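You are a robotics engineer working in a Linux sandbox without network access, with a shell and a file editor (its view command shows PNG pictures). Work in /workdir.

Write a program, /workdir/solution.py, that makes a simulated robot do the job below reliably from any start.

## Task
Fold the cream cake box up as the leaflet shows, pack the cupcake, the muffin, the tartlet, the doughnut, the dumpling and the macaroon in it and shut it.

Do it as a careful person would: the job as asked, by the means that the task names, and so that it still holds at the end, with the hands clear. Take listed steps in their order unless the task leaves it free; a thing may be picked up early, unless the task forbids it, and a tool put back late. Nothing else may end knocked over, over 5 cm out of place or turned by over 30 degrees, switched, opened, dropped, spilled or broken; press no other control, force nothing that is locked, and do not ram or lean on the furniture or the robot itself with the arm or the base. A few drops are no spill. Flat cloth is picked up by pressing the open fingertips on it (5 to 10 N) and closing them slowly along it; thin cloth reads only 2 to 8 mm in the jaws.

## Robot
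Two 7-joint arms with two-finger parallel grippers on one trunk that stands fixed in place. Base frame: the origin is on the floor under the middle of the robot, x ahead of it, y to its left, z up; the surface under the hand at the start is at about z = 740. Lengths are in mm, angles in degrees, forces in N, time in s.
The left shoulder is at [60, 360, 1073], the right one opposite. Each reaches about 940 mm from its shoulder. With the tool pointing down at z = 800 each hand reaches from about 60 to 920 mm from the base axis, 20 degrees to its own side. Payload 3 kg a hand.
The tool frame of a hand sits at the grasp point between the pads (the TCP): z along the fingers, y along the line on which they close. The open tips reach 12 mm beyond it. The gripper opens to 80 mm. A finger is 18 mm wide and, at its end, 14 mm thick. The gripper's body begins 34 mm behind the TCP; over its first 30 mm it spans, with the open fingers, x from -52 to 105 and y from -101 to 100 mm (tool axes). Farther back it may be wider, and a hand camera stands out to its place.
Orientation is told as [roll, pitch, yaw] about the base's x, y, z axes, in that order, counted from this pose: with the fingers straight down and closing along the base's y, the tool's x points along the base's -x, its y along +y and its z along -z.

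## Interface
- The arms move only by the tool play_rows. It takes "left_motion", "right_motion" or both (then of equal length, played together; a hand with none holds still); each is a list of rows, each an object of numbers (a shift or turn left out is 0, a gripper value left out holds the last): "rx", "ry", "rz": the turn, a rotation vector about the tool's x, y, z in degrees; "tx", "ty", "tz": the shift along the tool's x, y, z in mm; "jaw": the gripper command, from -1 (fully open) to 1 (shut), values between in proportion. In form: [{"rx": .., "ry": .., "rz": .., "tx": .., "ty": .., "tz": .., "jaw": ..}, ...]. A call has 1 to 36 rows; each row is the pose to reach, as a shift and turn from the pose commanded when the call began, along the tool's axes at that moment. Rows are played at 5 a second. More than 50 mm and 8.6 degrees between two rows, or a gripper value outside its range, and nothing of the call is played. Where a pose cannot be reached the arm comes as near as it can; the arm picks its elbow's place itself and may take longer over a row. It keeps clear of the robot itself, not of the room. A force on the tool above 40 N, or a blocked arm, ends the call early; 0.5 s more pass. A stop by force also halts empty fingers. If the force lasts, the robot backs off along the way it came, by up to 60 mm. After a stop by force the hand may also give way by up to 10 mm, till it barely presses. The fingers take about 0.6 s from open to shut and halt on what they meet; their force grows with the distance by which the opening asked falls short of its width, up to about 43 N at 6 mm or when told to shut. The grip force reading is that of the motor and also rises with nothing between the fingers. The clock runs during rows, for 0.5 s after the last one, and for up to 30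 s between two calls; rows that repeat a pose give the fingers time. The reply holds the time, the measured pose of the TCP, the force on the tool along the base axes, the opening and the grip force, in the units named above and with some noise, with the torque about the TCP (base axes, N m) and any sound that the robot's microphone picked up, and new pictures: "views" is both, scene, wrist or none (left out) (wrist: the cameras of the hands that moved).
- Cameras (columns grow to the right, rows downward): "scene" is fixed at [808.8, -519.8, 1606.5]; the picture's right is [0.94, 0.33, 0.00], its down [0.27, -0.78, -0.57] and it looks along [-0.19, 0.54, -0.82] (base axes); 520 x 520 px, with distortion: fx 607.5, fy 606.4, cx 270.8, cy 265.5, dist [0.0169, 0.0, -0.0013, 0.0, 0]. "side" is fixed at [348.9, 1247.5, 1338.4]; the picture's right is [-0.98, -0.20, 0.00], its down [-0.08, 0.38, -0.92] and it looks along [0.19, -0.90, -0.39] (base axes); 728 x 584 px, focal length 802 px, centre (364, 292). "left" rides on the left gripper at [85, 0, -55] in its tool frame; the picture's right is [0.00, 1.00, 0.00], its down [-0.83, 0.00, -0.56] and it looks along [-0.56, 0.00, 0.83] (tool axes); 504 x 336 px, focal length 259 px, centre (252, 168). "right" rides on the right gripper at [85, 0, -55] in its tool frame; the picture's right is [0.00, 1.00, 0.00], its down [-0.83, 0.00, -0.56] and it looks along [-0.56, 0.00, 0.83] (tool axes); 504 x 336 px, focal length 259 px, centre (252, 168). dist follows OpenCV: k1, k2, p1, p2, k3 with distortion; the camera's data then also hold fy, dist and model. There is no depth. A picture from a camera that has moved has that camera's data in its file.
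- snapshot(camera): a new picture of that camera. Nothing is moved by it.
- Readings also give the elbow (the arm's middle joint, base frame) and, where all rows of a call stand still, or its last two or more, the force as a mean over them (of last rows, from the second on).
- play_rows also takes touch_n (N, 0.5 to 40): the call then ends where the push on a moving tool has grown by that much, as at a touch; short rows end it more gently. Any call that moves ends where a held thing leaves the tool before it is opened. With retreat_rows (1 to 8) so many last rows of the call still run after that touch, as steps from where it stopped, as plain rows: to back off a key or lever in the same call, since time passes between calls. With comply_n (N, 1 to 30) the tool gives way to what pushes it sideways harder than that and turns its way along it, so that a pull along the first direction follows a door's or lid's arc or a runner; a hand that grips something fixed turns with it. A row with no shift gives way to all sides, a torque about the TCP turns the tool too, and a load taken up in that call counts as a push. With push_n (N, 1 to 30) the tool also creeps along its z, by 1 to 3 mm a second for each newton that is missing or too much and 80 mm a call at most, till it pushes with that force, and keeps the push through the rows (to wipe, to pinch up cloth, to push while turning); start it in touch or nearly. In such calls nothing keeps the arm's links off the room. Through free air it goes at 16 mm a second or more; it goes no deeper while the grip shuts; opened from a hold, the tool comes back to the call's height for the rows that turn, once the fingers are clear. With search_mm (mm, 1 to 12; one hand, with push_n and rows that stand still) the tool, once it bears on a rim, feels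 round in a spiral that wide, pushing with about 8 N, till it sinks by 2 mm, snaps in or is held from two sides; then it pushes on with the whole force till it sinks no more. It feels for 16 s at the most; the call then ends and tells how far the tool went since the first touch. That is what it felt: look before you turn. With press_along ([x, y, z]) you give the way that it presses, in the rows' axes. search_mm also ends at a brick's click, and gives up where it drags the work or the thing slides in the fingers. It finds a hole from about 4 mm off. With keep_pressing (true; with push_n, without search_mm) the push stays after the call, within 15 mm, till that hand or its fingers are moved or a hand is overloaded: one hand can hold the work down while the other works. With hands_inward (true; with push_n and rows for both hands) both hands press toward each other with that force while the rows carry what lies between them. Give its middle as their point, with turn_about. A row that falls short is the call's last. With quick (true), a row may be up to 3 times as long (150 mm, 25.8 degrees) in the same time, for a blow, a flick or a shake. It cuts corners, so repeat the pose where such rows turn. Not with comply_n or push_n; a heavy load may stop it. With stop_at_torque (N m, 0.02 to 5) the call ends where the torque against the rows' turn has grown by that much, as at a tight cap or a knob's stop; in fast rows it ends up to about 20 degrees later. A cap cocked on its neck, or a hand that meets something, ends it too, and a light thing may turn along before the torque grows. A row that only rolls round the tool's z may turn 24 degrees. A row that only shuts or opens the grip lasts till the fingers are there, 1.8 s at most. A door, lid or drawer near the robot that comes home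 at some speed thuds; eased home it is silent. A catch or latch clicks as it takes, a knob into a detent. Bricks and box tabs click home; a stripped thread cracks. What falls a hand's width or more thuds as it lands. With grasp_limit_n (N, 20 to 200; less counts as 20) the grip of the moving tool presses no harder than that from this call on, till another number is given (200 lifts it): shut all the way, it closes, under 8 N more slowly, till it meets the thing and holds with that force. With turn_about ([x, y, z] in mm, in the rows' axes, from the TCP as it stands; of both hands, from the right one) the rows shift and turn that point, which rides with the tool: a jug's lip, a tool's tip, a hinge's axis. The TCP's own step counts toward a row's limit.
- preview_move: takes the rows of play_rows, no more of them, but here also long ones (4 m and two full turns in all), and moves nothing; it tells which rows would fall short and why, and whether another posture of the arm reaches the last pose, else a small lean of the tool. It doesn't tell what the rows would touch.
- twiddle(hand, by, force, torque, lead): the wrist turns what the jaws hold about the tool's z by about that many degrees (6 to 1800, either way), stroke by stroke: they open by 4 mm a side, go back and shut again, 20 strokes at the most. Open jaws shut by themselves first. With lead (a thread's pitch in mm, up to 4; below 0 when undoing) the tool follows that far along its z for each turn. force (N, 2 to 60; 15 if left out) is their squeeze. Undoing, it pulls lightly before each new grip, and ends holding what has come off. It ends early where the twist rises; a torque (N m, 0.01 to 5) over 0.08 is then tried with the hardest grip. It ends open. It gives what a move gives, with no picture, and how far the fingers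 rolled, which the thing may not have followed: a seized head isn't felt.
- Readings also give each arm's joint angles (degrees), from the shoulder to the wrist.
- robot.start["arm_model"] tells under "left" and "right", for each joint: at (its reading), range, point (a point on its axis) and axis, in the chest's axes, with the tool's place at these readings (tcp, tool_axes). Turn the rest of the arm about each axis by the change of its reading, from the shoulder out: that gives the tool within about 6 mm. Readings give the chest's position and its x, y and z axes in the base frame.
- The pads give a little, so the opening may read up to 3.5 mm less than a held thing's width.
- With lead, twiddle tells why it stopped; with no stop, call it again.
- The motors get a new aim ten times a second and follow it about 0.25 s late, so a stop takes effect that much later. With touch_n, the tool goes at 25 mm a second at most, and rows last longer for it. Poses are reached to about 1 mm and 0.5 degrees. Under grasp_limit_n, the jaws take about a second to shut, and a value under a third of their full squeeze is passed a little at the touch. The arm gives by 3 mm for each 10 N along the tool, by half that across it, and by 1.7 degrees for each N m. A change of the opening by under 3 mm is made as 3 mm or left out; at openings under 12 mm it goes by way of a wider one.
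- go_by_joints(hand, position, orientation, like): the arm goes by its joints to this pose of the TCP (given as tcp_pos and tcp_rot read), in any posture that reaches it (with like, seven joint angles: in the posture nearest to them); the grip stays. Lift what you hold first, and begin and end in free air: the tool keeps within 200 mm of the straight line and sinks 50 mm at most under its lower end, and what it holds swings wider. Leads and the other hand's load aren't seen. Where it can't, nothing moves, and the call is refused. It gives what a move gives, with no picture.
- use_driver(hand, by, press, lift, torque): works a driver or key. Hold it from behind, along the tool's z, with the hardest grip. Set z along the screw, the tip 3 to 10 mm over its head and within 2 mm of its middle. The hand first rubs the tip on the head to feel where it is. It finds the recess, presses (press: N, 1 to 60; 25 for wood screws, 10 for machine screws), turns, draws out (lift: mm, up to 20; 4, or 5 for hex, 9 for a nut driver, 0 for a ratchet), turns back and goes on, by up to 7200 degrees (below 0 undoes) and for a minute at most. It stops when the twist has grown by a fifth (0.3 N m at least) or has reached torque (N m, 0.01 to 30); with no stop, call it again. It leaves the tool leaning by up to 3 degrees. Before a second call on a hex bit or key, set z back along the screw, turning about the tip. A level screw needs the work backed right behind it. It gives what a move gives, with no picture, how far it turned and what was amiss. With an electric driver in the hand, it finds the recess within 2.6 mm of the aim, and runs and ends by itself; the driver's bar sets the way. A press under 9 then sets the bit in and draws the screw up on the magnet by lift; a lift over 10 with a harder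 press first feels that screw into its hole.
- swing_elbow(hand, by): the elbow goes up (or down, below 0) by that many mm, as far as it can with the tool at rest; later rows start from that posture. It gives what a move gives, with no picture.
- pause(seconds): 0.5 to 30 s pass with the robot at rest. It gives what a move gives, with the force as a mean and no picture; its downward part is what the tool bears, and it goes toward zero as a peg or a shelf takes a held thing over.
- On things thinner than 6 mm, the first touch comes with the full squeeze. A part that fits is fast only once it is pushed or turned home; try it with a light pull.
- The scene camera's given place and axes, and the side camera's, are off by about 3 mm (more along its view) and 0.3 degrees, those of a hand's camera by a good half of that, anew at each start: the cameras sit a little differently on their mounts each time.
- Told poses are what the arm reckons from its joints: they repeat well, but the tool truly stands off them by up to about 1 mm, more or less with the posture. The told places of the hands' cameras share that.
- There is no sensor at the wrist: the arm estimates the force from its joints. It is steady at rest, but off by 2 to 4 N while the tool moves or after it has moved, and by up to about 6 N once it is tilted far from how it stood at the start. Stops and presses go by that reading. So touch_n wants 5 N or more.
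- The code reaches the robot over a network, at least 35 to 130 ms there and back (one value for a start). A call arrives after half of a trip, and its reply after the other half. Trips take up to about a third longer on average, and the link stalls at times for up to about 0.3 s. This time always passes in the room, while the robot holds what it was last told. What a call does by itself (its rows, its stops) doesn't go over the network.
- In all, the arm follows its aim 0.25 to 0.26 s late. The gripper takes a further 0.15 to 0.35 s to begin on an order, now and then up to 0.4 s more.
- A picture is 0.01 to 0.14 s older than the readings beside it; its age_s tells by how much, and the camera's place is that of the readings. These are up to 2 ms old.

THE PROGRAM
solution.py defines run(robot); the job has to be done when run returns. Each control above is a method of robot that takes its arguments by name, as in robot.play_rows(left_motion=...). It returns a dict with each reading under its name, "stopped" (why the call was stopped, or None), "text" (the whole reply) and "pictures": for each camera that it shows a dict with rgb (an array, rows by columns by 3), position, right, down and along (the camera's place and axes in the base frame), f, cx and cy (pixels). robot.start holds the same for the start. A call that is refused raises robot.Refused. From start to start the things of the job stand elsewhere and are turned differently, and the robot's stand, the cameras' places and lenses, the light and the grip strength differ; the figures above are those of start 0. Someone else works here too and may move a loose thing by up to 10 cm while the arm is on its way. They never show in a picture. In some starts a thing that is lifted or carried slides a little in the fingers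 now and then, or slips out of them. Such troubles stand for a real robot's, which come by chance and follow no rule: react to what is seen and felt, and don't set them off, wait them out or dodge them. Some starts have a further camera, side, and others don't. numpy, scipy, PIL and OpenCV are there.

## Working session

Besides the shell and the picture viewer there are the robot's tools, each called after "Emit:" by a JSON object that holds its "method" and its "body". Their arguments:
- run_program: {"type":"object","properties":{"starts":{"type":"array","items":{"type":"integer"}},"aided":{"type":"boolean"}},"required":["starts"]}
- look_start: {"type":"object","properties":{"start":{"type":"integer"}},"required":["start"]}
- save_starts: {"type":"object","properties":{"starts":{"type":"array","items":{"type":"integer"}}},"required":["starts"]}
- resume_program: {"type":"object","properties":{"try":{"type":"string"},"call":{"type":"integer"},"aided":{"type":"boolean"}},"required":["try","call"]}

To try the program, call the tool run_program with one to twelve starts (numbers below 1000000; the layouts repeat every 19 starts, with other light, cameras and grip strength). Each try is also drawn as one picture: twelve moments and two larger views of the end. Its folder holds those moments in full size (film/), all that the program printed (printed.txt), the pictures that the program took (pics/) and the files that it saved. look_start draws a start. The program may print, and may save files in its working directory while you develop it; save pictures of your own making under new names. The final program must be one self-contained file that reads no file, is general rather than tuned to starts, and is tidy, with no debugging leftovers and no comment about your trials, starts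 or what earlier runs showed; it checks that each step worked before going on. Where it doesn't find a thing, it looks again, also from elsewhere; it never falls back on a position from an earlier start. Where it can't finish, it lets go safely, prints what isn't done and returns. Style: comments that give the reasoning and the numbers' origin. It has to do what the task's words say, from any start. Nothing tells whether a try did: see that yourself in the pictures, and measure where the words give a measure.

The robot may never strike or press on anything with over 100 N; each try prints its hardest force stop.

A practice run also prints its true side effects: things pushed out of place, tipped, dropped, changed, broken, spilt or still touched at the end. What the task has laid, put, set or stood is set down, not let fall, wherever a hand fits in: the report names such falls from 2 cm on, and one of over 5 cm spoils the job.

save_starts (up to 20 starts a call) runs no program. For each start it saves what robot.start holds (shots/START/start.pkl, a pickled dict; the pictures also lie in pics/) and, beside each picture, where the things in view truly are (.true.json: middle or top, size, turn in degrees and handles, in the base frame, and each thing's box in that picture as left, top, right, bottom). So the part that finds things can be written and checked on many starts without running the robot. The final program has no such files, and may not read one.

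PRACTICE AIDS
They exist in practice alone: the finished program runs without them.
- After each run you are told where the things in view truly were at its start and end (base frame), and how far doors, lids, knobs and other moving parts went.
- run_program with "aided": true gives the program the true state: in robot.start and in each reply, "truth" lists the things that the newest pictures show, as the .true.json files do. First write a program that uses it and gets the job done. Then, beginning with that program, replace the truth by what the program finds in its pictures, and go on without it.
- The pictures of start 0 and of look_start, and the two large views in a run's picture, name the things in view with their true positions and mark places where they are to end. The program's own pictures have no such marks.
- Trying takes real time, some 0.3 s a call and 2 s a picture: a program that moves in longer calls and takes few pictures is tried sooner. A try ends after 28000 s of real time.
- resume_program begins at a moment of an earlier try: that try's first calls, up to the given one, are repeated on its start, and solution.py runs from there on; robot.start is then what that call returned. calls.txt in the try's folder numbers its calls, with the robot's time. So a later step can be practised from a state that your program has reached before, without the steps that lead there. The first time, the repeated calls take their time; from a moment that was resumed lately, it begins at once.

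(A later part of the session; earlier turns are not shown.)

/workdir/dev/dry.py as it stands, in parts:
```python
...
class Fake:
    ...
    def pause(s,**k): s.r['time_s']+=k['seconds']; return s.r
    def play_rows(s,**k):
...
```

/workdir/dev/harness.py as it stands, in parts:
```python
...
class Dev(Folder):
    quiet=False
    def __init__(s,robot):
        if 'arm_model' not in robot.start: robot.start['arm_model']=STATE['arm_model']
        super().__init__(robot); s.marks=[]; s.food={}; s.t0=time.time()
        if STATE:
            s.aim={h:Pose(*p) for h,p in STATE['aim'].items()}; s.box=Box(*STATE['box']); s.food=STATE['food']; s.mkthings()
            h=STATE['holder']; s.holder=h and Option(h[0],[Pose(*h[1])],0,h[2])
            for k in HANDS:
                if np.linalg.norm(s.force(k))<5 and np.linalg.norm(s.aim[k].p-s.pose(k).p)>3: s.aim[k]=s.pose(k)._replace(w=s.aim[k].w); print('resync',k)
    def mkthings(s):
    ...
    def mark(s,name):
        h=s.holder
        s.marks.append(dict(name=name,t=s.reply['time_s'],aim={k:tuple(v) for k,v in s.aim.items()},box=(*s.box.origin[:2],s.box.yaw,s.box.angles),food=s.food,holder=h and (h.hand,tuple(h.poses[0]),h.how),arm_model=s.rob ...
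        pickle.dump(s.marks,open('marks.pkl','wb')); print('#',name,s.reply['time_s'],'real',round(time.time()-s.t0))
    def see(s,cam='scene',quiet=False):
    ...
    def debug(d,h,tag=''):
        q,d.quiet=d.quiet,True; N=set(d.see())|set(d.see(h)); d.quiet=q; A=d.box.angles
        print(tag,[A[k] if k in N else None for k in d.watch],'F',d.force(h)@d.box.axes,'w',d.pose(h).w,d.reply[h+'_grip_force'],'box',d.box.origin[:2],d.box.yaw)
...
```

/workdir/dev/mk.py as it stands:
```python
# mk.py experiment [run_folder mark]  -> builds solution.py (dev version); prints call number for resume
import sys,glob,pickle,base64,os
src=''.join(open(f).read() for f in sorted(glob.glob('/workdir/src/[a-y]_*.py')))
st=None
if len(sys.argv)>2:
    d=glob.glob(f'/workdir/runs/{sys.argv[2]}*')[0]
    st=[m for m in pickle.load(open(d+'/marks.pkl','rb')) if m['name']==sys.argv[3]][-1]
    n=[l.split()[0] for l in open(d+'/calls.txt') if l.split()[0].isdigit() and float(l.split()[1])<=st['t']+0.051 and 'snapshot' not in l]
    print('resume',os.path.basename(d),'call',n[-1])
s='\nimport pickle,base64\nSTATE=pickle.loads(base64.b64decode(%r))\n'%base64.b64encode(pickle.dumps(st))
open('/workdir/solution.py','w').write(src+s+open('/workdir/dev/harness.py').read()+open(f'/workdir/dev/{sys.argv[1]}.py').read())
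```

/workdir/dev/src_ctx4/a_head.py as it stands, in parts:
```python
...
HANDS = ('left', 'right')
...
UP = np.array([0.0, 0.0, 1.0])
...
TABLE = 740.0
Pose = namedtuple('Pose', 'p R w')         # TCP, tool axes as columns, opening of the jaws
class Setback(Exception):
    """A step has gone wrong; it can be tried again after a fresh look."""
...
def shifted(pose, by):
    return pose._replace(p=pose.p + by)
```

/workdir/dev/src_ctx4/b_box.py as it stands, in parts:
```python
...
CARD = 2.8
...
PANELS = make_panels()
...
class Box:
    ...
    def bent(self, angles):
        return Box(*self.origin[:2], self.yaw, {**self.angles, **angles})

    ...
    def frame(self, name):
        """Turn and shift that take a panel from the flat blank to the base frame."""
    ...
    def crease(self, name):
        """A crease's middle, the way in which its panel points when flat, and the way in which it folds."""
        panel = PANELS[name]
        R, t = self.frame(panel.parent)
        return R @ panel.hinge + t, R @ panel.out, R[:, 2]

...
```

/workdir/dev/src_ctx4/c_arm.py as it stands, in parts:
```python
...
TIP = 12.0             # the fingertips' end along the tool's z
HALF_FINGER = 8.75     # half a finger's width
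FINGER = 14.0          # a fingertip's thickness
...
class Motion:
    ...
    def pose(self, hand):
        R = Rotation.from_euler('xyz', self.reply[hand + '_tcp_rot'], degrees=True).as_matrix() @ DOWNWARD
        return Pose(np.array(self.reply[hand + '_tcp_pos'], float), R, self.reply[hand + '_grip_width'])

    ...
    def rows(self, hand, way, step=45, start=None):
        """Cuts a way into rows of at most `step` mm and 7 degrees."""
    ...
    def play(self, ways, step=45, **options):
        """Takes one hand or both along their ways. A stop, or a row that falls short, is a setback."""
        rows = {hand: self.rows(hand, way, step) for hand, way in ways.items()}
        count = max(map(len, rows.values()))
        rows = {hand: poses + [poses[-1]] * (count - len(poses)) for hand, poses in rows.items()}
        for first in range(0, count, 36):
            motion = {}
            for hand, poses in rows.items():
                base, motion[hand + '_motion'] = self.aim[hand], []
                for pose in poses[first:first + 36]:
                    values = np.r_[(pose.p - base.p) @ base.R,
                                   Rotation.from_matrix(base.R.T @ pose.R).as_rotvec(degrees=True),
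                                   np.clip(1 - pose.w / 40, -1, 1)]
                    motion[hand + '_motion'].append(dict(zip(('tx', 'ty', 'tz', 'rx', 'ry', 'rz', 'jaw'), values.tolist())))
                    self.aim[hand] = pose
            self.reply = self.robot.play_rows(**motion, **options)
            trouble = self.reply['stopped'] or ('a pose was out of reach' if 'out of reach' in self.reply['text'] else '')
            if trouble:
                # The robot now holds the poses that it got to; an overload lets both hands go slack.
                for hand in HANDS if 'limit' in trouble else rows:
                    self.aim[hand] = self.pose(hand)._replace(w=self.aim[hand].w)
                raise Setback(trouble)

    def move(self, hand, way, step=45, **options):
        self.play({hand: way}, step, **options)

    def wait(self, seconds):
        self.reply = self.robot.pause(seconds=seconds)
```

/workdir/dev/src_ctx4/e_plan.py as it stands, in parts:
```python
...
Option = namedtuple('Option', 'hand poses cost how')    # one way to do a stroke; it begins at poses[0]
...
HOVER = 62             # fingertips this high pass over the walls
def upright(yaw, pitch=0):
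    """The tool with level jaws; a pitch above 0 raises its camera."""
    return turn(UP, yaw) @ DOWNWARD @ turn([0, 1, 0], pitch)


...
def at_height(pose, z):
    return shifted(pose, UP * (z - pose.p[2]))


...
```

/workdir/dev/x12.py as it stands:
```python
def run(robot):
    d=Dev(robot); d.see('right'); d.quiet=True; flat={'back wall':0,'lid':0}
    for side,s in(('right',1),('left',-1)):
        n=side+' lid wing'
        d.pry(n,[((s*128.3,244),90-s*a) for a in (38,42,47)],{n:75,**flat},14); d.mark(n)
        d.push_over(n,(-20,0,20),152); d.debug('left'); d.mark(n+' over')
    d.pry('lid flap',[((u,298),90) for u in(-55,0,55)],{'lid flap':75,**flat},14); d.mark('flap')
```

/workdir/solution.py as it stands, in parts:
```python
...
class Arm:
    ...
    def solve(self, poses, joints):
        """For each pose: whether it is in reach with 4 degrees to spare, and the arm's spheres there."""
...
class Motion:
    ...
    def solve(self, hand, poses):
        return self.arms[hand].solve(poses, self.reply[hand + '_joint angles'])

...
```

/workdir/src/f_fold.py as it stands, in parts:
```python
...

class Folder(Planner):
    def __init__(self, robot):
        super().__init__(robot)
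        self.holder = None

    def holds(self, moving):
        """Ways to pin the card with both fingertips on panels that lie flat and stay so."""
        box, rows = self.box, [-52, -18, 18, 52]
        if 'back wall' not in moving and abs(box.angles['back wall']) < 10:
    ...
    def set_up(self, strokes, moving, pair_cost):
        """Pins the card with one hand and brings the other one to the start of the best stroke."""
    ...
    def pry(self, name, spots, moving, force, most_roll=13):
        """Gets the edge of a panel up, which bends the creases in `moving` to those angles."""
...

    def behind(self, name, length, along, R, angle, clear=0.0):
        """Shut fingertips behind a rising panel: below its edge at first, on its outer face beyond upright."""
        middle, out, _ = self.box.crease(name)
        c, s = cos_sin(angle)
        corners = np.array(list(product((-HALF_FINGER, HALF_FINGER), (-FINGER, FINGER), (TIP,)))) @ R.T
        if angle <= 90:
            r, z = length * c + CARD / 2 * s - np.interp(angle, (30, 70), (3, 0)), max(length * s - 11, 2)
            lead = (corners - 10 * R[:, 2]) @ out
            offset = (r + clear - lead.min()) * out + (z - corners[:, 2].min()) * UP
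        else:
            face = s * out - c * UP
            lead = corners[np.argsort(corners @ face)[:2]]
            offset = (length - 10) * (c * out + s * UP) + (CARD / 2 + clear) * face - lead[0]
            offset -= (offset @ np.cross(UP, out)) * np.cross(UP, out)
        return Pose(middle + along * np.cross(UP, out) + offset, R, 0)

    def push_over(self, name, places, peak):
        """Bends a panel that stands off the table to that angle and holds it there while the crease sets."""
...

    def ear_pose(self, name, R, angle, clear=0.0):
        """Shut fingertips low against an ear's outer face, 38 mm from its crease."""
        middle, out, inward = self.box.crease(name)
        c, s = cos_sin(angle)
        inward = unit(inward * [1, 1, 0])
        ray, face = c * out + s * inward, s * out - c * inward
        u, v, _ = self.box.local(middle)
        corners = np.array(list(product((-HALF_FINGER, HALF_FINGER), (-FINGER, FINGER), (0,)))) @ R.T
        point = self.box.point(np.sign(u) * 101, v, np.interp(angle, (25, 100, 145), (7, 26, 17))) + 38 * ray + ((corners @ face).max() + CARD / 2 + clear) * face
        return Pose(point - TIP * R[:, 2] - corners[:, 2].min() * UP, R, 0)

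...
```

```bash
cd /workdir
python3 - <<'E'
s=open('src/f_fold.py').read()
a=s.index('    def behind('); b=s.index('    def ear_pose(')
s=s[:a]+'''    def push_over(self, name, places, peak, pair_cost):
        """Bends a panel that stands off the table to that angle and holds it there while the crease sets."""
        def pose_at(how, angle, clear=0.0):
            return behind(self.box.bent({name: angle, 'back wall': 0, 'lid': 0}), name, *how, clear)

        start, strokes = self.box.angles[name], []
        for hand, along, yaw, pitch in product(HANDS, places, range(0, 360, 90), (-12, 0, 15)):
            how = along, upright(self.box.yaw + yaw, pitch), 10
            first = pose_at(how, start, 9)
            strokes.append(Option(hand, [at_height(first, TABLE + HOVER + TIP), first, pose_at(how, peak)], abs(pitch) / 8, how))
        hand, _, _, how = self.set_up(strokes, {name: peak}, pair_cost)
        self.see(hand)
        self.move(hand, self.rows(hand, [pose_at(how, start, 9)], 20)
                  + [pose_at(how, start, 4)] + [pose_at(how, a) for a in np.linspace(start, peak, 13)])
        way = [pose_at(how, a) for a in np.linspace(peak, 95, 4)[1:]] + [pose_at(how, 70, 6)]
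        self.debug(hand)
        self.wait(5)
        self.move(hand, way + [at_height(way[-1], TABLE + HOVER + TIP)], 20)
        self.debug(hand)

'''+s[b:]
s=s.replace('class Folder(Planner):','''def behind(box, name, along, R, bite, clear=0.0):
    """Shut fingertips behind a rising panel: `bite` mm below its edge at first, on its outer face beyond upright."""
    panel, out = PANELS[name], box.axes @ PANELS[name].out
    ray, across = box.frame(name)[0] @ panel.out, np.cross(UP, out)
    c, s = ray @ out, ray[2]
    face = s * out - c * UP
    edge = box.crease(name)[0] + along * across + panel.length * ray + CARD / 2 * face
    corners = np.array(list(product((-HALF_FINGER, HALF_FINGER), (-FINGER, FINGER), (TIP,)))) @ R.T
    if c >= 0:
        # While the panel is low it takes some squeeze for friction to lift it.
        lead = ((corners - bite * R[:, 2]) @ out).min() + np.interp(c, (0.35, 0.85), (0, 3))
        return Pose(edge + (clear - lead) * out - (min(bite, edge[2] - TABLE - 3) + corners[:, 2].min()) * UP, R, 0)
    lead = corners[np.argmin(corners @ face)]
    return Pose(edge - bite * ray + clear * face - lead + (lead @ across) * across, R, 0)


class Folder(Planner):''')
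open('src/f_fold.py','w').write(s)
h=open('dev/harness.py').read()
h=h.replace("N=set(d.see())|set(d.see(h))","N=set(d.see('side' if 'side' in d.cams else 'scene'))|set(d.see(h))").replace("    quiet=False\n","    quiet=False; cams=()\n")
open('dev/harness.py','w').write(h)
E
cat > dev/x13.py <<'E'
def run(robot):
    d=Dev(robot); d.cams=('side',); d.see('right'); d.quiet=True; flat={'back wall':0,'lid':0}
    for n in('right lid wing','left lid wing','lid flap'):
        d.push_over(n,(-20,0,20),153,lambda a,b:5*(b.how[1]<130)); d.mark(n+' over')
    B=lambda how,b,l,bite,clear=0: behind(d.box.bent({'back wall':b,'lid':l}),'lid',*how,bite,clear)
    strokes=[]
    for along,yaw in product((-50,0,50),(0,180)):
        how=along,upright(d.box.yaw+yaw)
        strokes.append(Option('left',[shifted(B(how,3,3,9,10),UP*60),B(how,3,3,9,10),B(how,50,45,30)],0,how))
    h,_,_,how=d.set_up(strokes,{'back wall':50,'lid':50},lambda a,b:abs(b.how[0]+a.how[0])/30+b.how[1]/30)
    d.debug(h)
    d.move(h,[B(how,3,3,9,10)],20); d.move(h,[B(how,3,3,9,0)],3); d.debug(h)
    for G in(((6,9),(10,9),(15,9)),((20,9),(25,11),(30,14)),((35,18),(40,22)),((45,26),(50,30))):
        d.move(h,[B(how,b,0.9*b,bite) for b,bite in G]); d.debug(h,G[-1])
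    d.mark('upright')
E
python3 dev/mk.py x13 062 'flap'
```

```text
resume 062_start0 call 362
```

Emit:
{"method": "resume_program", "body": {"try": "062_start0", "call": 362, "aided": true}}

```text
start 0: the program crashed; ended at 613 s after 32 calls; force stops 1, the hardest at 40 N; side effects: none; picture: runs/063_start0/film.png
truly, at the start (base frame, mm): cream cake box middle [572.0, 117.0, 741.0], turned 1.0 degrees; cupcake middle [590.0, -228.0, 754.0], turned -3.0 degrees; cream cake box inside top [572.0, 119.0, 743.0], turned 1.0 degrees; muffin middle [720.0, -254.0, 755.0], turned -153.0 degrees; tartlet middle [611.0, -96.0, 752.0], turned 5.0 degrees; doughnut middle [448.0, -168.0, 754.0], turned 89.0 degrees; dumpling middle [528.0, -154.0, 755.0], turned -11.0 degrees; macaroon middle [733.0, -76.0, 755.0], turned 81.0 degrees; cream cake box left side middle [452.0, 115.0, 741.0], turned to 0.0 degrees (shut 90.0, open 0.0); cream cake box back wall middle [570.0, 215.0, 741.0], turned to -0.0 degrees (shut 90.0, open 0.0); cream cake box left back ear middle [450.0, 212.0, 741.0], turned to 0.0 degrees (shut 90.0, open 0.0); cream cake box front wall middle [574.0, 19.0, 741.0], turned to -0.0 degrees (shut 90.0, open 0.0); cream cake box left front ear middle [454.0, 14.0, 741.0], turned to -0.0 degrees (shut 90.0, open 0.0); cream cake box lid middle [569.0, 308.0, 741.0], turned to 0.0 degrees (shut 90.0, open 0.0); cream cake box left lid wing middle [458.0, 309.0, 741.0], turned to 0.0 degrees (shut 90.0, open 0.0); cream cake box wall top middle [575.0, -6.0, 741.0], turned to -0.0 degrees (shut 90.0, open 0.0)
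truly, at the end (base frame, mm): cream cake box middle [571.0, 107.0, 741.0], turned -5.0 degrees; cupcake middle [590.0, -228.0, 754.0], turned -3.0 degrees; cream cake box inside top [571.0, 108.0, 743.0], turned -5.0 degrees; muffin middle [720.0, -254.0, 755.0], turned -153.0 degrees; tartlet middle [611.0, -96.0, 752.0], turned 5.0 degrees; doughnut middle [448.0, -168.0, 754.0], turned 89.0 degrees; dumpling middle [528.0, -154.0, 755.0], turned -11.0 degrees; macaroon middle [733.0, -76.0, 755.0], turned 81.0 degrees; cream cake box inner wall middle [564.0, 37.0, 764.0], turned to 97.9 degrees (shut 90.0, open 0.0); cream cake box front wall middle [564.0, 30.0, 763.0], turned to 89.4 degrees (shut 90.0, open 0.0); cream cake box wall top middle [564.0, 34.0, 785.0], turned to 81.0 degrees (shut 90.0, open 0.0); cream cake box right side middle [670.0, 98.0, 763.0], turned to 88.6 degrees (shut 90.0, open 0.0); cream cake box lid flap middle [594.0, 370.0, 774.0], turned to 75.2 degrees (shut 90.0, open 0.0); cream cake box left lid wing middle [488.0, 307.0, 766.0], turned to 71.5 degrees (shut 90.0, open 0.0); cream cake box right back ear middle [652.0, 173.0, 763.0], turned to 90.8 degrees (shut 90.0, open 0.0); cream cake box lid middle [588.0, 297.0, 750.0], turned to 2.7 degrees (shut 90.0, open 0.0)
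truly, parts that move: cream cake box left side turns from 90 (shut) to 0 (open) degrees: 0 at the start, 0 to 88.6 on the way, 88.6 at the end; cream cake box back wall turns from 90 (shut) to 0 (open) degrees: -0 at the start, -0 to 4.8 on the way, 2.6 at the end; cream cake box left back ear turns from 90 (shut) to 0 (open) degrees: 0 at the start, 0 to 83.5 on the way, 83.5 at the end; cream cake box front wall turns from 90 (shut) to 0 (open) degrees: -0 at the start, -0 to 89.4 on the way, 89.4 at the end; cream cake box left front ear turns from 90 (shut) to 0 (open) degrees: -0 at the start, -0 to -0 on the way, -0 at the end; cream cake box lid turns from 90 (shut) to 0 (open) degrees: 0 at the start, 0 to 7.1 on the way, 2.7 at the end; cream cake box left lid wing turns from 90 (shut) to 0 (open) degrees: 0 at the start, 0 to 124.4 on the way, 71.5 at the end; cream cake box wall top turns from 90 (shut) to 0 (open) degrees: -0 at the start, -0 to 81 on the way, 81 at the end
   SEE right {} [[573.0, 119.0, 741.0], -6.0, 0] 10
  PAIR ('left', 0, 0) [20, 10] hold ('right', 90, 0) (-55, -52) 3.9 s
 [None, -0.0, 45.8, None, 75.3] F [4. 4. 4.] w 0.0 33.1 box [566. 124.] 0.0
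 [3.8, None, None, None, 42.2] F [0.  1.4 0.7] w 0.0 33.6 box [566. 124.] 0.0
# right lid wing over 571.6 real 34
  PAIR ('left', 0, 0) [-20, 10] hold ('right', 84, 0) (-55, -52) 4.3 s
 [0.0, 1.2, 45.8, 93.1, None] F [-2.8  4.3  1.7] w 0.0 33.3 box [572. 119.] -4.0
 [2.8, None, 45.8, 71.6, None] F [ 0.2 -0.3  1. ] w 0.0 33.5 box [572. 119.] -5.0
# left lid wing over 590.1 real 69
  PAIR ('left', 0, 0) [20, 10] hold ('right', 89, 0) (-55, -52) 3.3 s
 [None, 3.9, 124.0, 71.6, None] F [ 1.  23.5  4.3] w 0.0 32.8 box [572. 113.] -5.0
 [2.6, 2.7, 75.2, None, None] F [-0.8 -0.6 -1.2] w 0.0 33.4 box [571. 107.] -5.0
# lid flap over 605.6 real 97
Traceback (most recent call last):
  File "solution.py", line 761, in run
    h,_,_,how=d.set_up(strokes,{'back wall':50,'lid':50},lambda a,b:abs(b.how[0]+a.how[0])/30+b.how[1]/30)
              ~~~~~~~~^^^^^^^^^^^^^^^^^^^^^^^^^^^^^^^^^^^^^^^^^^^^^^^^^^^^^^^^^^^^^^^^^^^^^^^^^^^^^^^^^^^^
  File "solution.py", line 747, in set_up
    t=time.process_time(); c=super().set_up(*a)
                             ~~~~~~~~~~~~~~^^^^
  File "solution.py", line 574, in set_up
    self.press(hold)
    ~~~~~~~~~~^^^^^^
  File "solution.py", line 557, in press
    raise Setback('the card is not pinned')
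<run_path>.Setback: the card is not pinned
```

```bash
cd /workdir && tail -34 runs/063_start0/calls.txt | tr '\n' ';'; python3 - <<'E'
import pickle,numpy as np
np.set_printoptions(suppress=True,precision=1)
for j in pickle.load(open('/workdir/runs/063_start0/joints.pkl','rb'))[-8:]: print(j[0],j[1][0],j[4][0],j[3])
E
```

```text
361 553.7 s play_rows;362 554.5 s play_rows;363 554.5 s snapshot;364 560.2 s play_rows;365 560.2 s snapshot;366 564.2 s play_rows;367 564.2 s snapshot;368 564.3 s snapshot;369 569.8 s pause;370 571.6 s play_rows;371 571.6 s snapshot;372 571.7 s snapshot;373 578.9 s play_rows;374 578.9 s snapshot;375 582.7 s play_rows;376 582.7 s snapshot;377 582.8 s snapshot;378 588.3 s pause;379 590.1 s play_rows;380 590.1 s snapshot;381 590.2 s snapshot;382 595.5 s play_rows;383 595.6 s snapshot;384 599.6 s play_rows;385 599.6 s snapshot;386 599.7 s snapshot;387 603.7 s pause;388 605.6 s play_rows;389 605.7 s snapshot;390 605.7 s snapshot;391 608.5 s play_rows;392 610.1 s play_rows;393 611.0 s play_rows;394 613.4 s play_rows;left [445.2 347.9 814.3] [443.9 349.  814. ] [ 0.2 -0.3  1. ]
left [579.1 428.2 814.6] [579. 429. 814.] [-2.4  1.8  1.3]
left [571.1 385.8 767.9] [569.9 376.2 765.8] [ 3.  23.3  4.3]
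left [573.3 424.9 815.9] [572.8 416.4 814. ] [-0.8 -0.5 -1.2]
right [515.   65.4 826.5] [513.   68.2 816.8] [-0.2  1.3  1.4]
right [623.3  47.7 777.6] [621.3  50.4 766.8] [-0.6 -0.3  1.2]
left [546.8 401.2 821.5] [545.9 394.1 820.3] [-2.   0.4  0.2]
right [621.4  45.4 754.9] [618.5  48.4 744.8] [ 1.2 -0.4  2.7]
```

```bash
cd /workdir
python3 - <<'E'
s=open('src/c_arm.py').read()
a=s.index("            self.reply = self.robot.play_rows(")
s=s[:a]+'''            self.take(self.robot.play_rows(**motion, **options), rows)

    def take(self, reply, moved=()):
        self.reply = reply
        trouble = reply['stopped'] or ('a pose was out of reach' if 'out of reach' in reply['text'] else '')
        if trouble:
            # The robot now holds the poses that it got to; an overload lets both hands go slack.
            for hand in HANDS if 'limit' in trouble else moved:
                self.aim[hand] = self.pose(hand)._replace(w=self.aim[hand].w)
            raise Setback(trouble)

    def move(self, hand, way, step=45, **options):
        self.play({hand: way}, step, **options)

    def wait(self, seconds):
        self.take(self.robot.pause(seconds=seconds))
'''
open('src/c_arm.py','w').write(s)
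s=open('src/f_fold.py').read()
s=s.replace('''            return behind(self.box.bent({name: angle, 'back wall': 0, 'lid': 0}), name, *how, clear)
''','''            sunk = {n: np.interp(angle, (start, 125), (self.box.angles[n], 0)) for n in ('back wall', 'lid')}
            return behind(self.box.bent({**sunk, name: angle}), name, *how, clear)
''').replace("upright(self.box.yaw + yaw, pitch), 10\n","upright(self.box.yaw + yaw, pitch), 8\n")
open('src/f_fold.py','w').write(s)
x=open('dev/x13.py').read()
a=x.index("    for n in('right lid"); b=x.index("    B=lambda")
x=x[:a]+'''    for side,s in(('right',1),('left',-1)):
        n=side+' lid wing'
        d.pry(n,[((s*128.3,244),90-s*a) for a in (47,)],{n:75,**flat},14); d.mark(n)
        d.push_over(n,(-s*28,),153,lambda a,b:np.hypot(b.how[0]+s*80,b.how[1]-52)/10); d.mark(n+' over')
    d.pry('lid flap',[((u,298),90) for u in(-55,0,55)],{'lid flap':75,**flat},14); d.mark('flap')
    d.push_over('lid flap',(-55,0,55),153,lambda a,b:abs(a.how[0]+b.how[0])/20); d.mark('flap over')
'''+x[b:]
open('dev/x13.py','w').write(x)
E
python3 dev/mk.py x13 060 'lid hover'
```

```text
resume 060_start0 call 273
```

Emit:
{"method": "resume_program", "body": {"try": "060_start0", "call": 273, "aided": true}}

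```text
start 0: the program crashed; ended at 460 s after 24 calls; force stops 0; side effects: none; picture: runs/064_start0/film.png
truly, at the start (base frame, mm): cream cake box middle [572.0, 117.0, 741.0], turned 1.0 degrees; cupcake middle [590.0, -228.0, 754.0], turned -3.0 degrees; cream cake box inside top [572.0, 119.0, 743.0], turned 1.0 degrees; muffin middle [720.0, -254.0, 755.0], turned -153.0 degrees; tartlet middle [611.0, -96.0, 752.0], turned 5.0 degrees; doughnut middle [448.0, -168.0, 754.0], turned 89.0 degrees; dumpling middle [528.0, -154.0, 755.0], turned -11.0 degrees; macaroon middle [733.0, -76.0, 755.0], turned 81.0 degrees; cream cake box left side middle [452.0, 115.0, 741.0], turned to 0.0 degrees (shut 90.0, open 0.0); cream cake box back wall middle [570.0, 215.0, 741.0], turned to -0.0 degrees (shut 90.0, open 0.0); cream cake box left back ear middle [450.0, 212.0, 741.0], turned to 0.0 degrees (shut 90.0, open 0.0); cream cake box front wall middle [574.0, 19.0, 741.0], turned to -0.0 degrees (shut 90.0, open 0.0); cream cake box left front ear middle [454.0, 14.0, 741.0], turned to -0.0 degrees (shut 90.0, open 0.0); cream cake box lid middle [569.0, 308.0, 741.0], turned to 0.0 degrees (shut 90.0, open 0.0); cream cake box left lid wing middle [458.0, 309.0, 741.0], turned to 0.0 degrees (shut 90.0, open 0.0); cream cake box wall top middle [575.0, -6.0, 741.0], turned to -0.0 degrees (shut 90.0, open 0.0)
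truly, at the end (base frame, mm): cream cake box middle [556.0, 121.0, 741.0], turned -3.0 degrees; cupcake middle [590.0, -228.0, 754.0], turned -3.0 degrees; cream cake box inside top [556.0, 123.0, 743.0], turned -3.0 degrees; muffin middle [720.0, -254.0, 755.0], turned -153.0 degrees; tartlet middle [611.0, -96.0, 752.0], turned 5.0 degrees; doughnut middle [448.0, -168.0, 754.0], turned 89.0 degrees; dumpling middle [528.0, -154.0, 755.0], turned -11.0 degrees; macaroon middle [733.0, -76.0, 755.0], turned 81.0 degrees; cream cake box left side middle [457.0, 126.0, 763.0], turned to 91.8 degrees (shut 90.0, open 0.0); cream cake box right lid wing middle [672.0, 309.0, 761.0], turned to 36.7 degrees (shut 90.0, open 0.0); cream cake box left back ear middle [485.0, 201.0, 762.0], turned to 83.5 degrees (shut 90.0, open 0.0); cream cake box lid middle [564.0, 312.0, 751.0], turned to 3.0 degrees (shut 90.0, open 0.0); cream cake box wall top middle [552.0, 48.0, 785.0], turned to 81.0 degrees (shut 90.0, open 0.0); cream cake box lid flap middle [568.0, 400.0, 761.0], turned to 1.1 degrees (shut 90.0, open 0.0); cream cake box back wall middle [560.0, 219.0, 743.0], turned to 3.1 degrees (shut 90.0, open 0.0); cream cake box inner wall middle [552.0, 52.0, 764.0], turned to 97.9 degrees (shut 90.0, open 0.0)
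truly, parts that move: cream cake box left side turns from 90 (shut) to 0 (open) degrees: 0 at the start, 0 to 91.8 on the way, 91.8 at the end; cream cake box back wall turns from 90 (shut) to 0 (open) degrees: -0 at the start, -0 to 4.8 on the way, 3.1 at the end; cream cake box left back ear turns from 90 (shut) to 0 (open) degrees: 0 at the start, 0 to 83.5 on the way, 83.5 at the end; cream cake box front wall turns from 90 (shut) to 0 (open) degrees: -0 at the start, -0 to 89.4 on the way, 89.4 at the end; cream cake box left front ear turns from 90 (shut) to 0 (open) degrees: -0 at the start, -0 to -0 on the way, -0 at the end; cream cake box lid turns from 90 (shut) to 0 (open) degrees: 0 at the start, 0 to 5.7 on the way, 3 at the end; cream cake box left lid wing turns from 90 (shut) to 0 (open) degrees: 0 at the start, 0 to 0 on the way, 0 at the end; cream cake box wall top turns from 90 (shut) to 0 (open) degrees: -0 at the start, -0 to 81 on the way, 81 at the end
   SEE right {} [[578.0, 122.0, 741.0], -1.0, 0] 10
  PAIR ('left', -47, 0) [1] hold ('right', 150, -17) (-80, 18) 0.8 s
 [0.0, 5.6, None, None, 11.4] F [10.7 11.4  3.7] w 77.1 5.6 box [556. 120.] -3.0
 [0.0, 1.2, None, None, 24.5] F [15.   9.1  5.4] w 76.5 4.0 box [556. 120.] -3.0
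 [0.0, -0.0, 1.1, None, 69.7] F [ 8.7 10.1  7.6] w 77.4 6.1 box [556. 121.] -3.0
 [3.1, 3.0, 1.1, None, 36.7] F [ 0.2  1.6 -1.9] w 75.8 0.0 box [556. 121.] -3.0
# right lid wing 456.1 real 41
  TXT ['right hand out of reach, approached as far as the arm can: row 6 (row 6: the arm would meet the other arm; short by 23.0 mm and 
Traceback (most recent call last):
  File "solution.py", line 761, in run
    d.push_over(n,(-s*28,),153,lambda a,b:np.hypot(b.how[0]+s*80,b.how[1]-52)/10); d.mark(n+' over')
    ~~~~~~~~~~~^^^^^^^^^^^^^^^^^^^^^^^^^^^^^^^^^^^^^^^^^^^^^^^^^^^^^^^^^^^^^^^^^^
  File "solution.py", line 653, in push_over
    hand, _, _, how = self.set_up(strokes, {name: peak}, pair_cost)
                      ~~~~~~~~~~~^^^^^^^^^^^^^^^^^^^^^^^^^^^^^^^^^^
  File "solution.py", line 751, in set_up
    t=time.process_time(); c=super().set_up(*a)
                             ~~~~~~~~~~~~~~^^^^
  File "solution.py", line 571, in set_up
    self.let_go()
    ~~~~~~~~~~~^^
  File "solution.py", line 552, in let_go
    self.play({hand: self.rows(hand, [here], 5) + [shifted(here, UP * z) for z in (4, 25, HOVER)]})
    ~~~~~~~~~^^^^^^^^^^^^^^^^^^^^^^^^^^^^^^^^^^^^^^^^^^^^^^^^^^^^^^^^^^^^^^^^^^^^^^^^^^^^^^^^^^^^^^
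  File "solution.py", line 738, in play
    try: super().play(rows,step,**k)
         ~~~~~~~~~~~~^^^^^^^^^^^^^^^
  File "solution.py", line 322, in play
    self.take(self.robot.play_rows(**motion, **options), rows)
    ~~~~~~~~~^^^^^^^^^^^^^^^^^^^^^^^^^^^^^^^^^^^^^^^^^^^^^^^^^
  File "solution.py", line 331, in take
    raise Setback(trouble)
<run_path>.Setback: a pose was out of reach
```

```bash
cd /workdir && cat > /tmp/e.py <<'E'
import pickle,numpy as np,glob
np.set_printoptions(suppress=True,precision=0,linewidth=200)
G={}; exec(''.join(open(f).read() for f in sorted(glob.glob('/workdir/src/[a-c]_*.py'))),G)
for r in ('059_start1','059_start2','064_start0'):
    st=pickle.load(open(f'shots/{r[9:]}/start.pkl','rb')); last={}
    print(r,st['left_joint angles'],st['right_joint angles'])
    for j in pickle.load(open(f'runs/{r}/joints.pkl','rb')):
        h=j[0]; P=G['Pose'](*j[1])
        if h in last and np.linalg.norm(last[h]-P.p)<90: continue
        last[h]=P.p
        a=G['Arm'](st,h); _,s1=a.solve([P],st[h+'_joint angles']); _,s2=a.solve([P],j[2])
        l,y=G['lean_and_yaw'](P.R)
        print(h[0],P.p,np.degrees(l[:2]),round(y),np.array(j[2]),np.linalg.norm(s1-s2,axis=2)[0,[13,16,19,21]])
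E
python3 /tmp/e.py; grep -h TXT runs/064*/printed.txt; grep -rl preview dev/*.py runs/*/solution.py | head -3
```

```text
059_start1 [18.1, 6.1, 5.3, 113.3, -0.6, 60.7, 23.7] [-1.0, -8.4, 0.4, 134.4, 0.1, 54.0, -0.5]
l [436.  83. 816.] [-0. -2.] -99 [ 27.  16.   8. 144. -10.  18. -54.] [6. 8. 8. 9.]
r [628.  88. 770.] [22. 27.] -39 [22. 65. 14. 64. 22. 67. 57.] [ 7. 14. 21. 19.]
l [491. 227. 768.] [-11. -13.] -39 [  32.   26.   -6.  138.  100.    6. -111.] [117.  86. 106. 110.]
r [529. -13. 815.] [ 2. -1.] -9 [-28.  64.  68. 115. -73.  59.  87.] [ 89. 144. 244. 269.]
l [567. 218. 820.] [-27.  21.] 51 [ 33.  33. -27. 116.  49.  66.  25.] [22. 45. 77. 87.]
r [593.  60. 769.] [ 3. 20.] -9 [ -6.  81.  66.  75. -54.  76.  67.] [ 64. 124. 194. 186.]
l [645. 374. 815.] [-2.  1.] -9 [ 28.  34. -30. 117.  31.  37. -32.] [44. 65. 93. 98.]
059_start2 [17.2, -1.3, 4.8, 135.7, 0.1, 45.6, 22.0] [6.1, 11.0, 4.9, 110.1, -1.1, 58.9, 11.5]
l [396. 147. 815.] [ 0. -2.] -87 [ 28.   9.   3. 157.  -8.  13. -48.] [0. 0. 0. 0.]
r [586.  92. 770.] [14.  9.] 123 [ 17.  53.  25.  91.  -4.  38. -88.] [22. 36. 48. 48.]
l [557. 369. 816.] [-2. -0.] 1 [ -4.  19.   3. 138.   2.  23.  -3.] [2. 3. 3. 3.]
064_start0 [18.7, -7.1, 5.1, 129.8, 0.7, 57.3, 23.4] [-0.4, -12.9, 3.8, 138.6, 1.0, 54.4, 2.7]
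r [633. 104. 816.] [ 0. -0.] 59 [ 14.  59.  35.  76. -36.  56.  -3.] [32. 56. 87. 84.]
r [494. 144. 770.] [ 9. 15.] 149 [  1.  68.  55.  92. -45.  53. -82.] [ 72. 121. 180. 182.]
l [687. 342. 827.] [-3.  4.] -48 [ 28.  40. -30. 105.  31.  48. -66.] [38. 63. 94. 98.]
  TXT ['right hand out of reach, approached as far as the arm can: row 6 (row 6: the arm would meet the other arm; short by 23.0 mm and 
dev/e7.py
runs/029_start4/solution.py
```

```bash
cd /workdir && cat dev/e7.py | head -20; grep -n preview runs/029_start4/solution.py; cut -c1-420 runs/029_start4/printed.txt | head -8; cat > solution.py <<'E'
import time
def run(robot):
    for rows in ([dict(ty=-100)],[dict(ty=-100),dict(ty=-450),dict(ty=-100),dict(tx=-600),dict(tz=50)],[dict(rz=100),dict(rz=200),dict(rz=-140),dict(rz=140)],
                 [dict(tz=150*(i%2),tx=-3*i) for i in range(24)]):
        t=time.time(); r=robot.preview_move(left_motion=rows,right_motion=[{}]*len(rows)); print(round(time.time()-t,2),{k:v for k,v in r.items() if k!='truth'})
E
```

```text
import re,time
def run(robot):
    b=Bot(robot); rng=np.random.default_rng(0); out=[]
    c=np.array([540,60,850.])
    for RL in (rot([1,0,0],-35)@rot(UP,-90)@R0, rot([0,1,0],20)@R0, rot([1,0,0],-35)@rot(UP,80)@R0):
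        b.go(left=[(c,RL)]); b.go(right=[(np.array([420,-220,850.]),rot(UP,45)@R0)])
        for k in range(16):
            to=rng.uniform(200,290); R=rot([-cs(to)[1],cs(to)[0],0],rng.uniform(0,40))@rot(UP,rng.uniform(-60,200))@R0
            a=rng.uniform(170,310); d=np.r_[cs(a),0]; e=c+[0,0,rng.uniform(-30,30)]
            P=[(e+np.array([-100,-330,0]),rot(UP,45)@R0,None),(e+np.array([-100,-330,0]),R,None),(e+d*340,R,None)]+[(e+d*x,R,None) for x in np.arange(290,30,-8)]
            t=time.time(); r=robot.preview_move(right_motion=b.rows('right',P))
            out.append((dict(b.last,pictures=None),P,r['text']))
            if k==0: print(time.time()-t,r.keys(),r['text'][:600])
    pickle.dump(out,open('prev.pkl','wb'))
207:            t=time.time(); r=robot.preview_move(right_motion=b.rows('right',P))
l 3.2 [540.2  59.9 850.1] e [ 0.2 -0.1  0.1] 0.3 F [-1.9, -1.0, 1.4] w 79.9
r 5.0 [ 419.7 -219.5  849.6] e [-0.3  0.5 -0.4] 0.2 F [0.9, -2.2, 2.6] w 79.9
0.7209775447845459 dict_keys(['stopped', 'text', 'right hand would fall short', 'truth', 'pictures']) right hand would fall short: row 20, 21, 22, 23, 24, 25, 26, 27, 28, 29, 30, 31, 32, 33, 34, 35, 36 (row 20: the arm would meet the other arm; short by 9.0 mm and 0.0 degrees; no clear posture reaches the last pose from here; it does with the tool turned by [15.0, -1.0, 0.0] degrees about the base axes)
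l 9.3 [539.7  60.3 850.1] e [-0.3  0.3  0.1] 0.2 F [-1.5, 0.3, 0.6] w 79.9
r 10.1 [ 419.6 -219.7  849.7] e [-0.4  0.3 -0.3] 0.1 F [-0.1, -2.0, 0.4] w 79.9
0.7821073532104492 dict_keys(['stopped', 'text', 'right hand would fall short', 'truth', 'pictures']) right hand would fall short: row 33, 34, 35, 36 (row 33: the arm would meet the other arm; short by 6.0 mm and 0.0 degrees; no clear posture reaches the last pose from here; it does with the tool turned by [15.0, -3.0, -1.0] degrees about the base axes)
l 13.8 [540.1  60.3 849.6] e [ 0.1  0.3 -0.4] 0.4 F [-1.5, -0.7, 0.3] w 79.9
r 14.5 [ 419.5 -219.7  849.7] e [-0.5  0.3 -0.3] 0.1 F [0.9, -1.6, 1.1] w 79.9
```

Emit:
{"method": "run_program", "body": {"starts": [0], "aided": true}}

```text
start 0: the program ran to its end; ended at 0 s after 4 calls; force stops 0; side effects: none; picture: runs/065_start0/film.png
truly, at the start (base frame, mm): cream cake box middle [572.0, 117.0, 741.0], turned 1.0 degrees; cupcake middle [590.0, -228.0, 754.0], turned -3.0 degrees; cream cake box inside top [572.0, 119.0, 743.0], turned 1.0 degrees; muffin middle [720.0, -254.0, 755.0], turned -153.0 degrees; tartlet middle [611.0, -96.0, 752.0], turned 5.0 degrees; doughnut middle [448.0, -168.0, 754.0], turned 89.0 degrees; dumpling middle [528.0, -154.0, 755.0], turned -11.0 degrees; macaroon middle [733.0, -76.0, 755.0], turned 81.0 degrees; cream cake box left side middle [452.0, 115.0, 741.0], turned to 0.0 degrees (shut 90.0, open 0.0); cream cake box back wall middle [570.0, 215.0, 741.0], turned to -0.0 degrees (shut 90.0, open 0.0); cream cake box left back ear middle [450.0, 212.0, 741.0], turned to 0.0 degrees (shut 90.0, open 0.0); cream cake box front wall middle [574.0, 19.0, 741.0], turned to -0.0 degrees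 (shut 90.0, open 0.0); cream cake box left front ear middle [454.0, 14.0, 741.0], turned to -0.0 degrees (shut 90.0, open 0.0); cream cake box lid middle [569.0, 308.0, 741.0], turned to 0.0 degrees (shut 90.0, open 0.0); cream cake box left lid wing middle [458.0, 309.0, 741.0], turned to 0.0 degrees (shut 90.0, open 0.0); cream cake box wall top middle [575.0, -6.0, 741.0], turned to -0.0 degrees (shut 90.0, open 0.0)
truly, at the end (base frame, mm): cream cake box middle [572.0, 117.0, 741.0], turned 1.0 degrees; cupcake middle [590.0, -228.0, 754.0], turned -3.0 degrees; cream cake box inside top [572.0, 119.0, 743.0], turned 1.0 degrees; muffin middle [720.0, -254.0, 755.0], turned -153.0 degrees; tartlet middle [611.0, -96.0, 752.0], turned 5.0 degrees; doughnut middle [448.0, -168.0, 754.0], turned 89.0 degrees; dumpling middle [528.0, -154.0, 755.0], turned -11.0 degrees; macaroon middle [733.0, -76.0, 755.0], turned 81.0 degrees; cream cake box left side middle [452.0, 115.0, 741.0], turned to 0.0 degrees (shut 90.0, open 0.0); cream cake box back wall middle [570.0, 215.0, 741.0], turned to -0.0 degrees (shut 90.0, open 0.0); cream cake box left back ear middle [450.0, 212.0, 741.0], turned to 0.0 degrees (shut 90.0, open 0.0); cream cake box front wall middle [574.0, 19.0, 741.0], turned to -0.0 degrees (shut 90.0, open 0.0); cream cake box left front ear middle [454.0, 14.0, 741.0], turned to -0.0 degrees (shut 90.0, open 0.0); cream cake box lid middle [569.0, 308.0, 741.0], turned to 0.0 degrees (shut 90.0, open 0.0); cream cake box left lid wing middle [458.0, 309.0, 741.0], turned to 0.0 degrees (shut 90.0, open 0.0); cream cake box wall top middle [575.0, -6.0, 741.0], turned to -0.0 degrees (shut 90.0, open 0.0)
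truly, parts that move: cream cake box left side turns from 90 (shut) to 0 (open) degrees: 0 at the start, 0 to 0 on the way, 0 at the end; cream cake box back wall turns from 90 (shut) to 0 (open) degrees: -0 at the start, -0 to -0 on the way, -0 at the end; cream cake box left back ear turns from 90 (shut) to 0 (open) degrees: 0 at the start, 0 to 0 on the way, 0 at the end; cream cake box front wall turns from 90 (shut) to 0 (open) degrees: -0 at the start, -0 to -0 on the way, -0 at the end; cream cake box left front ear turns from 90 (shut) to 0 (open) degrees: -0 at the start, -0 to -0 on the way, -0 at the end; cream cake box lid turns from 90 (shut) to 0 (open) degrees: 0 at the start, 0 to 0 on the way, 0 at the end; cream cake box left lid wing turns from 90 (shut) to 0 (open) degrees: 0 at the start, 0 to 0 on the way, 0 at the end; cream cake box wall top turns from 90 (shut) to 0 (open) degrees: -0 at the start, -0 to -0 on the way, -0 at the end
0.14 {'stopped': None, 'text': 'every row is in reach', 'every row is in reach': '', 'pictures': {}}
0.54 {'stopped': None, 'text': 'left hand would fall short: row 2, 3, 4, 5 (row 2: the arm would meet the other arm; short by 100.0 mm and 0.0 degrees; another posture of the arm reaches the last pose)', 'left hand would fall short': 'row 2, 3, 4, 5 (row 2: the arm would meet the other arm; short by 100.0 mm and 0.0 degrees; another posture of the arm reaches the last pose)', 'pictures': {}}
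0.15 {'stopped': None, 'text': 'every row is in reach', 'every row is in reach': '', 'pictures': {}}
0.16 {'stopped': None, 'text': 'every row is in reach', 'every row is in reach': '', 'pictures': {}}
```

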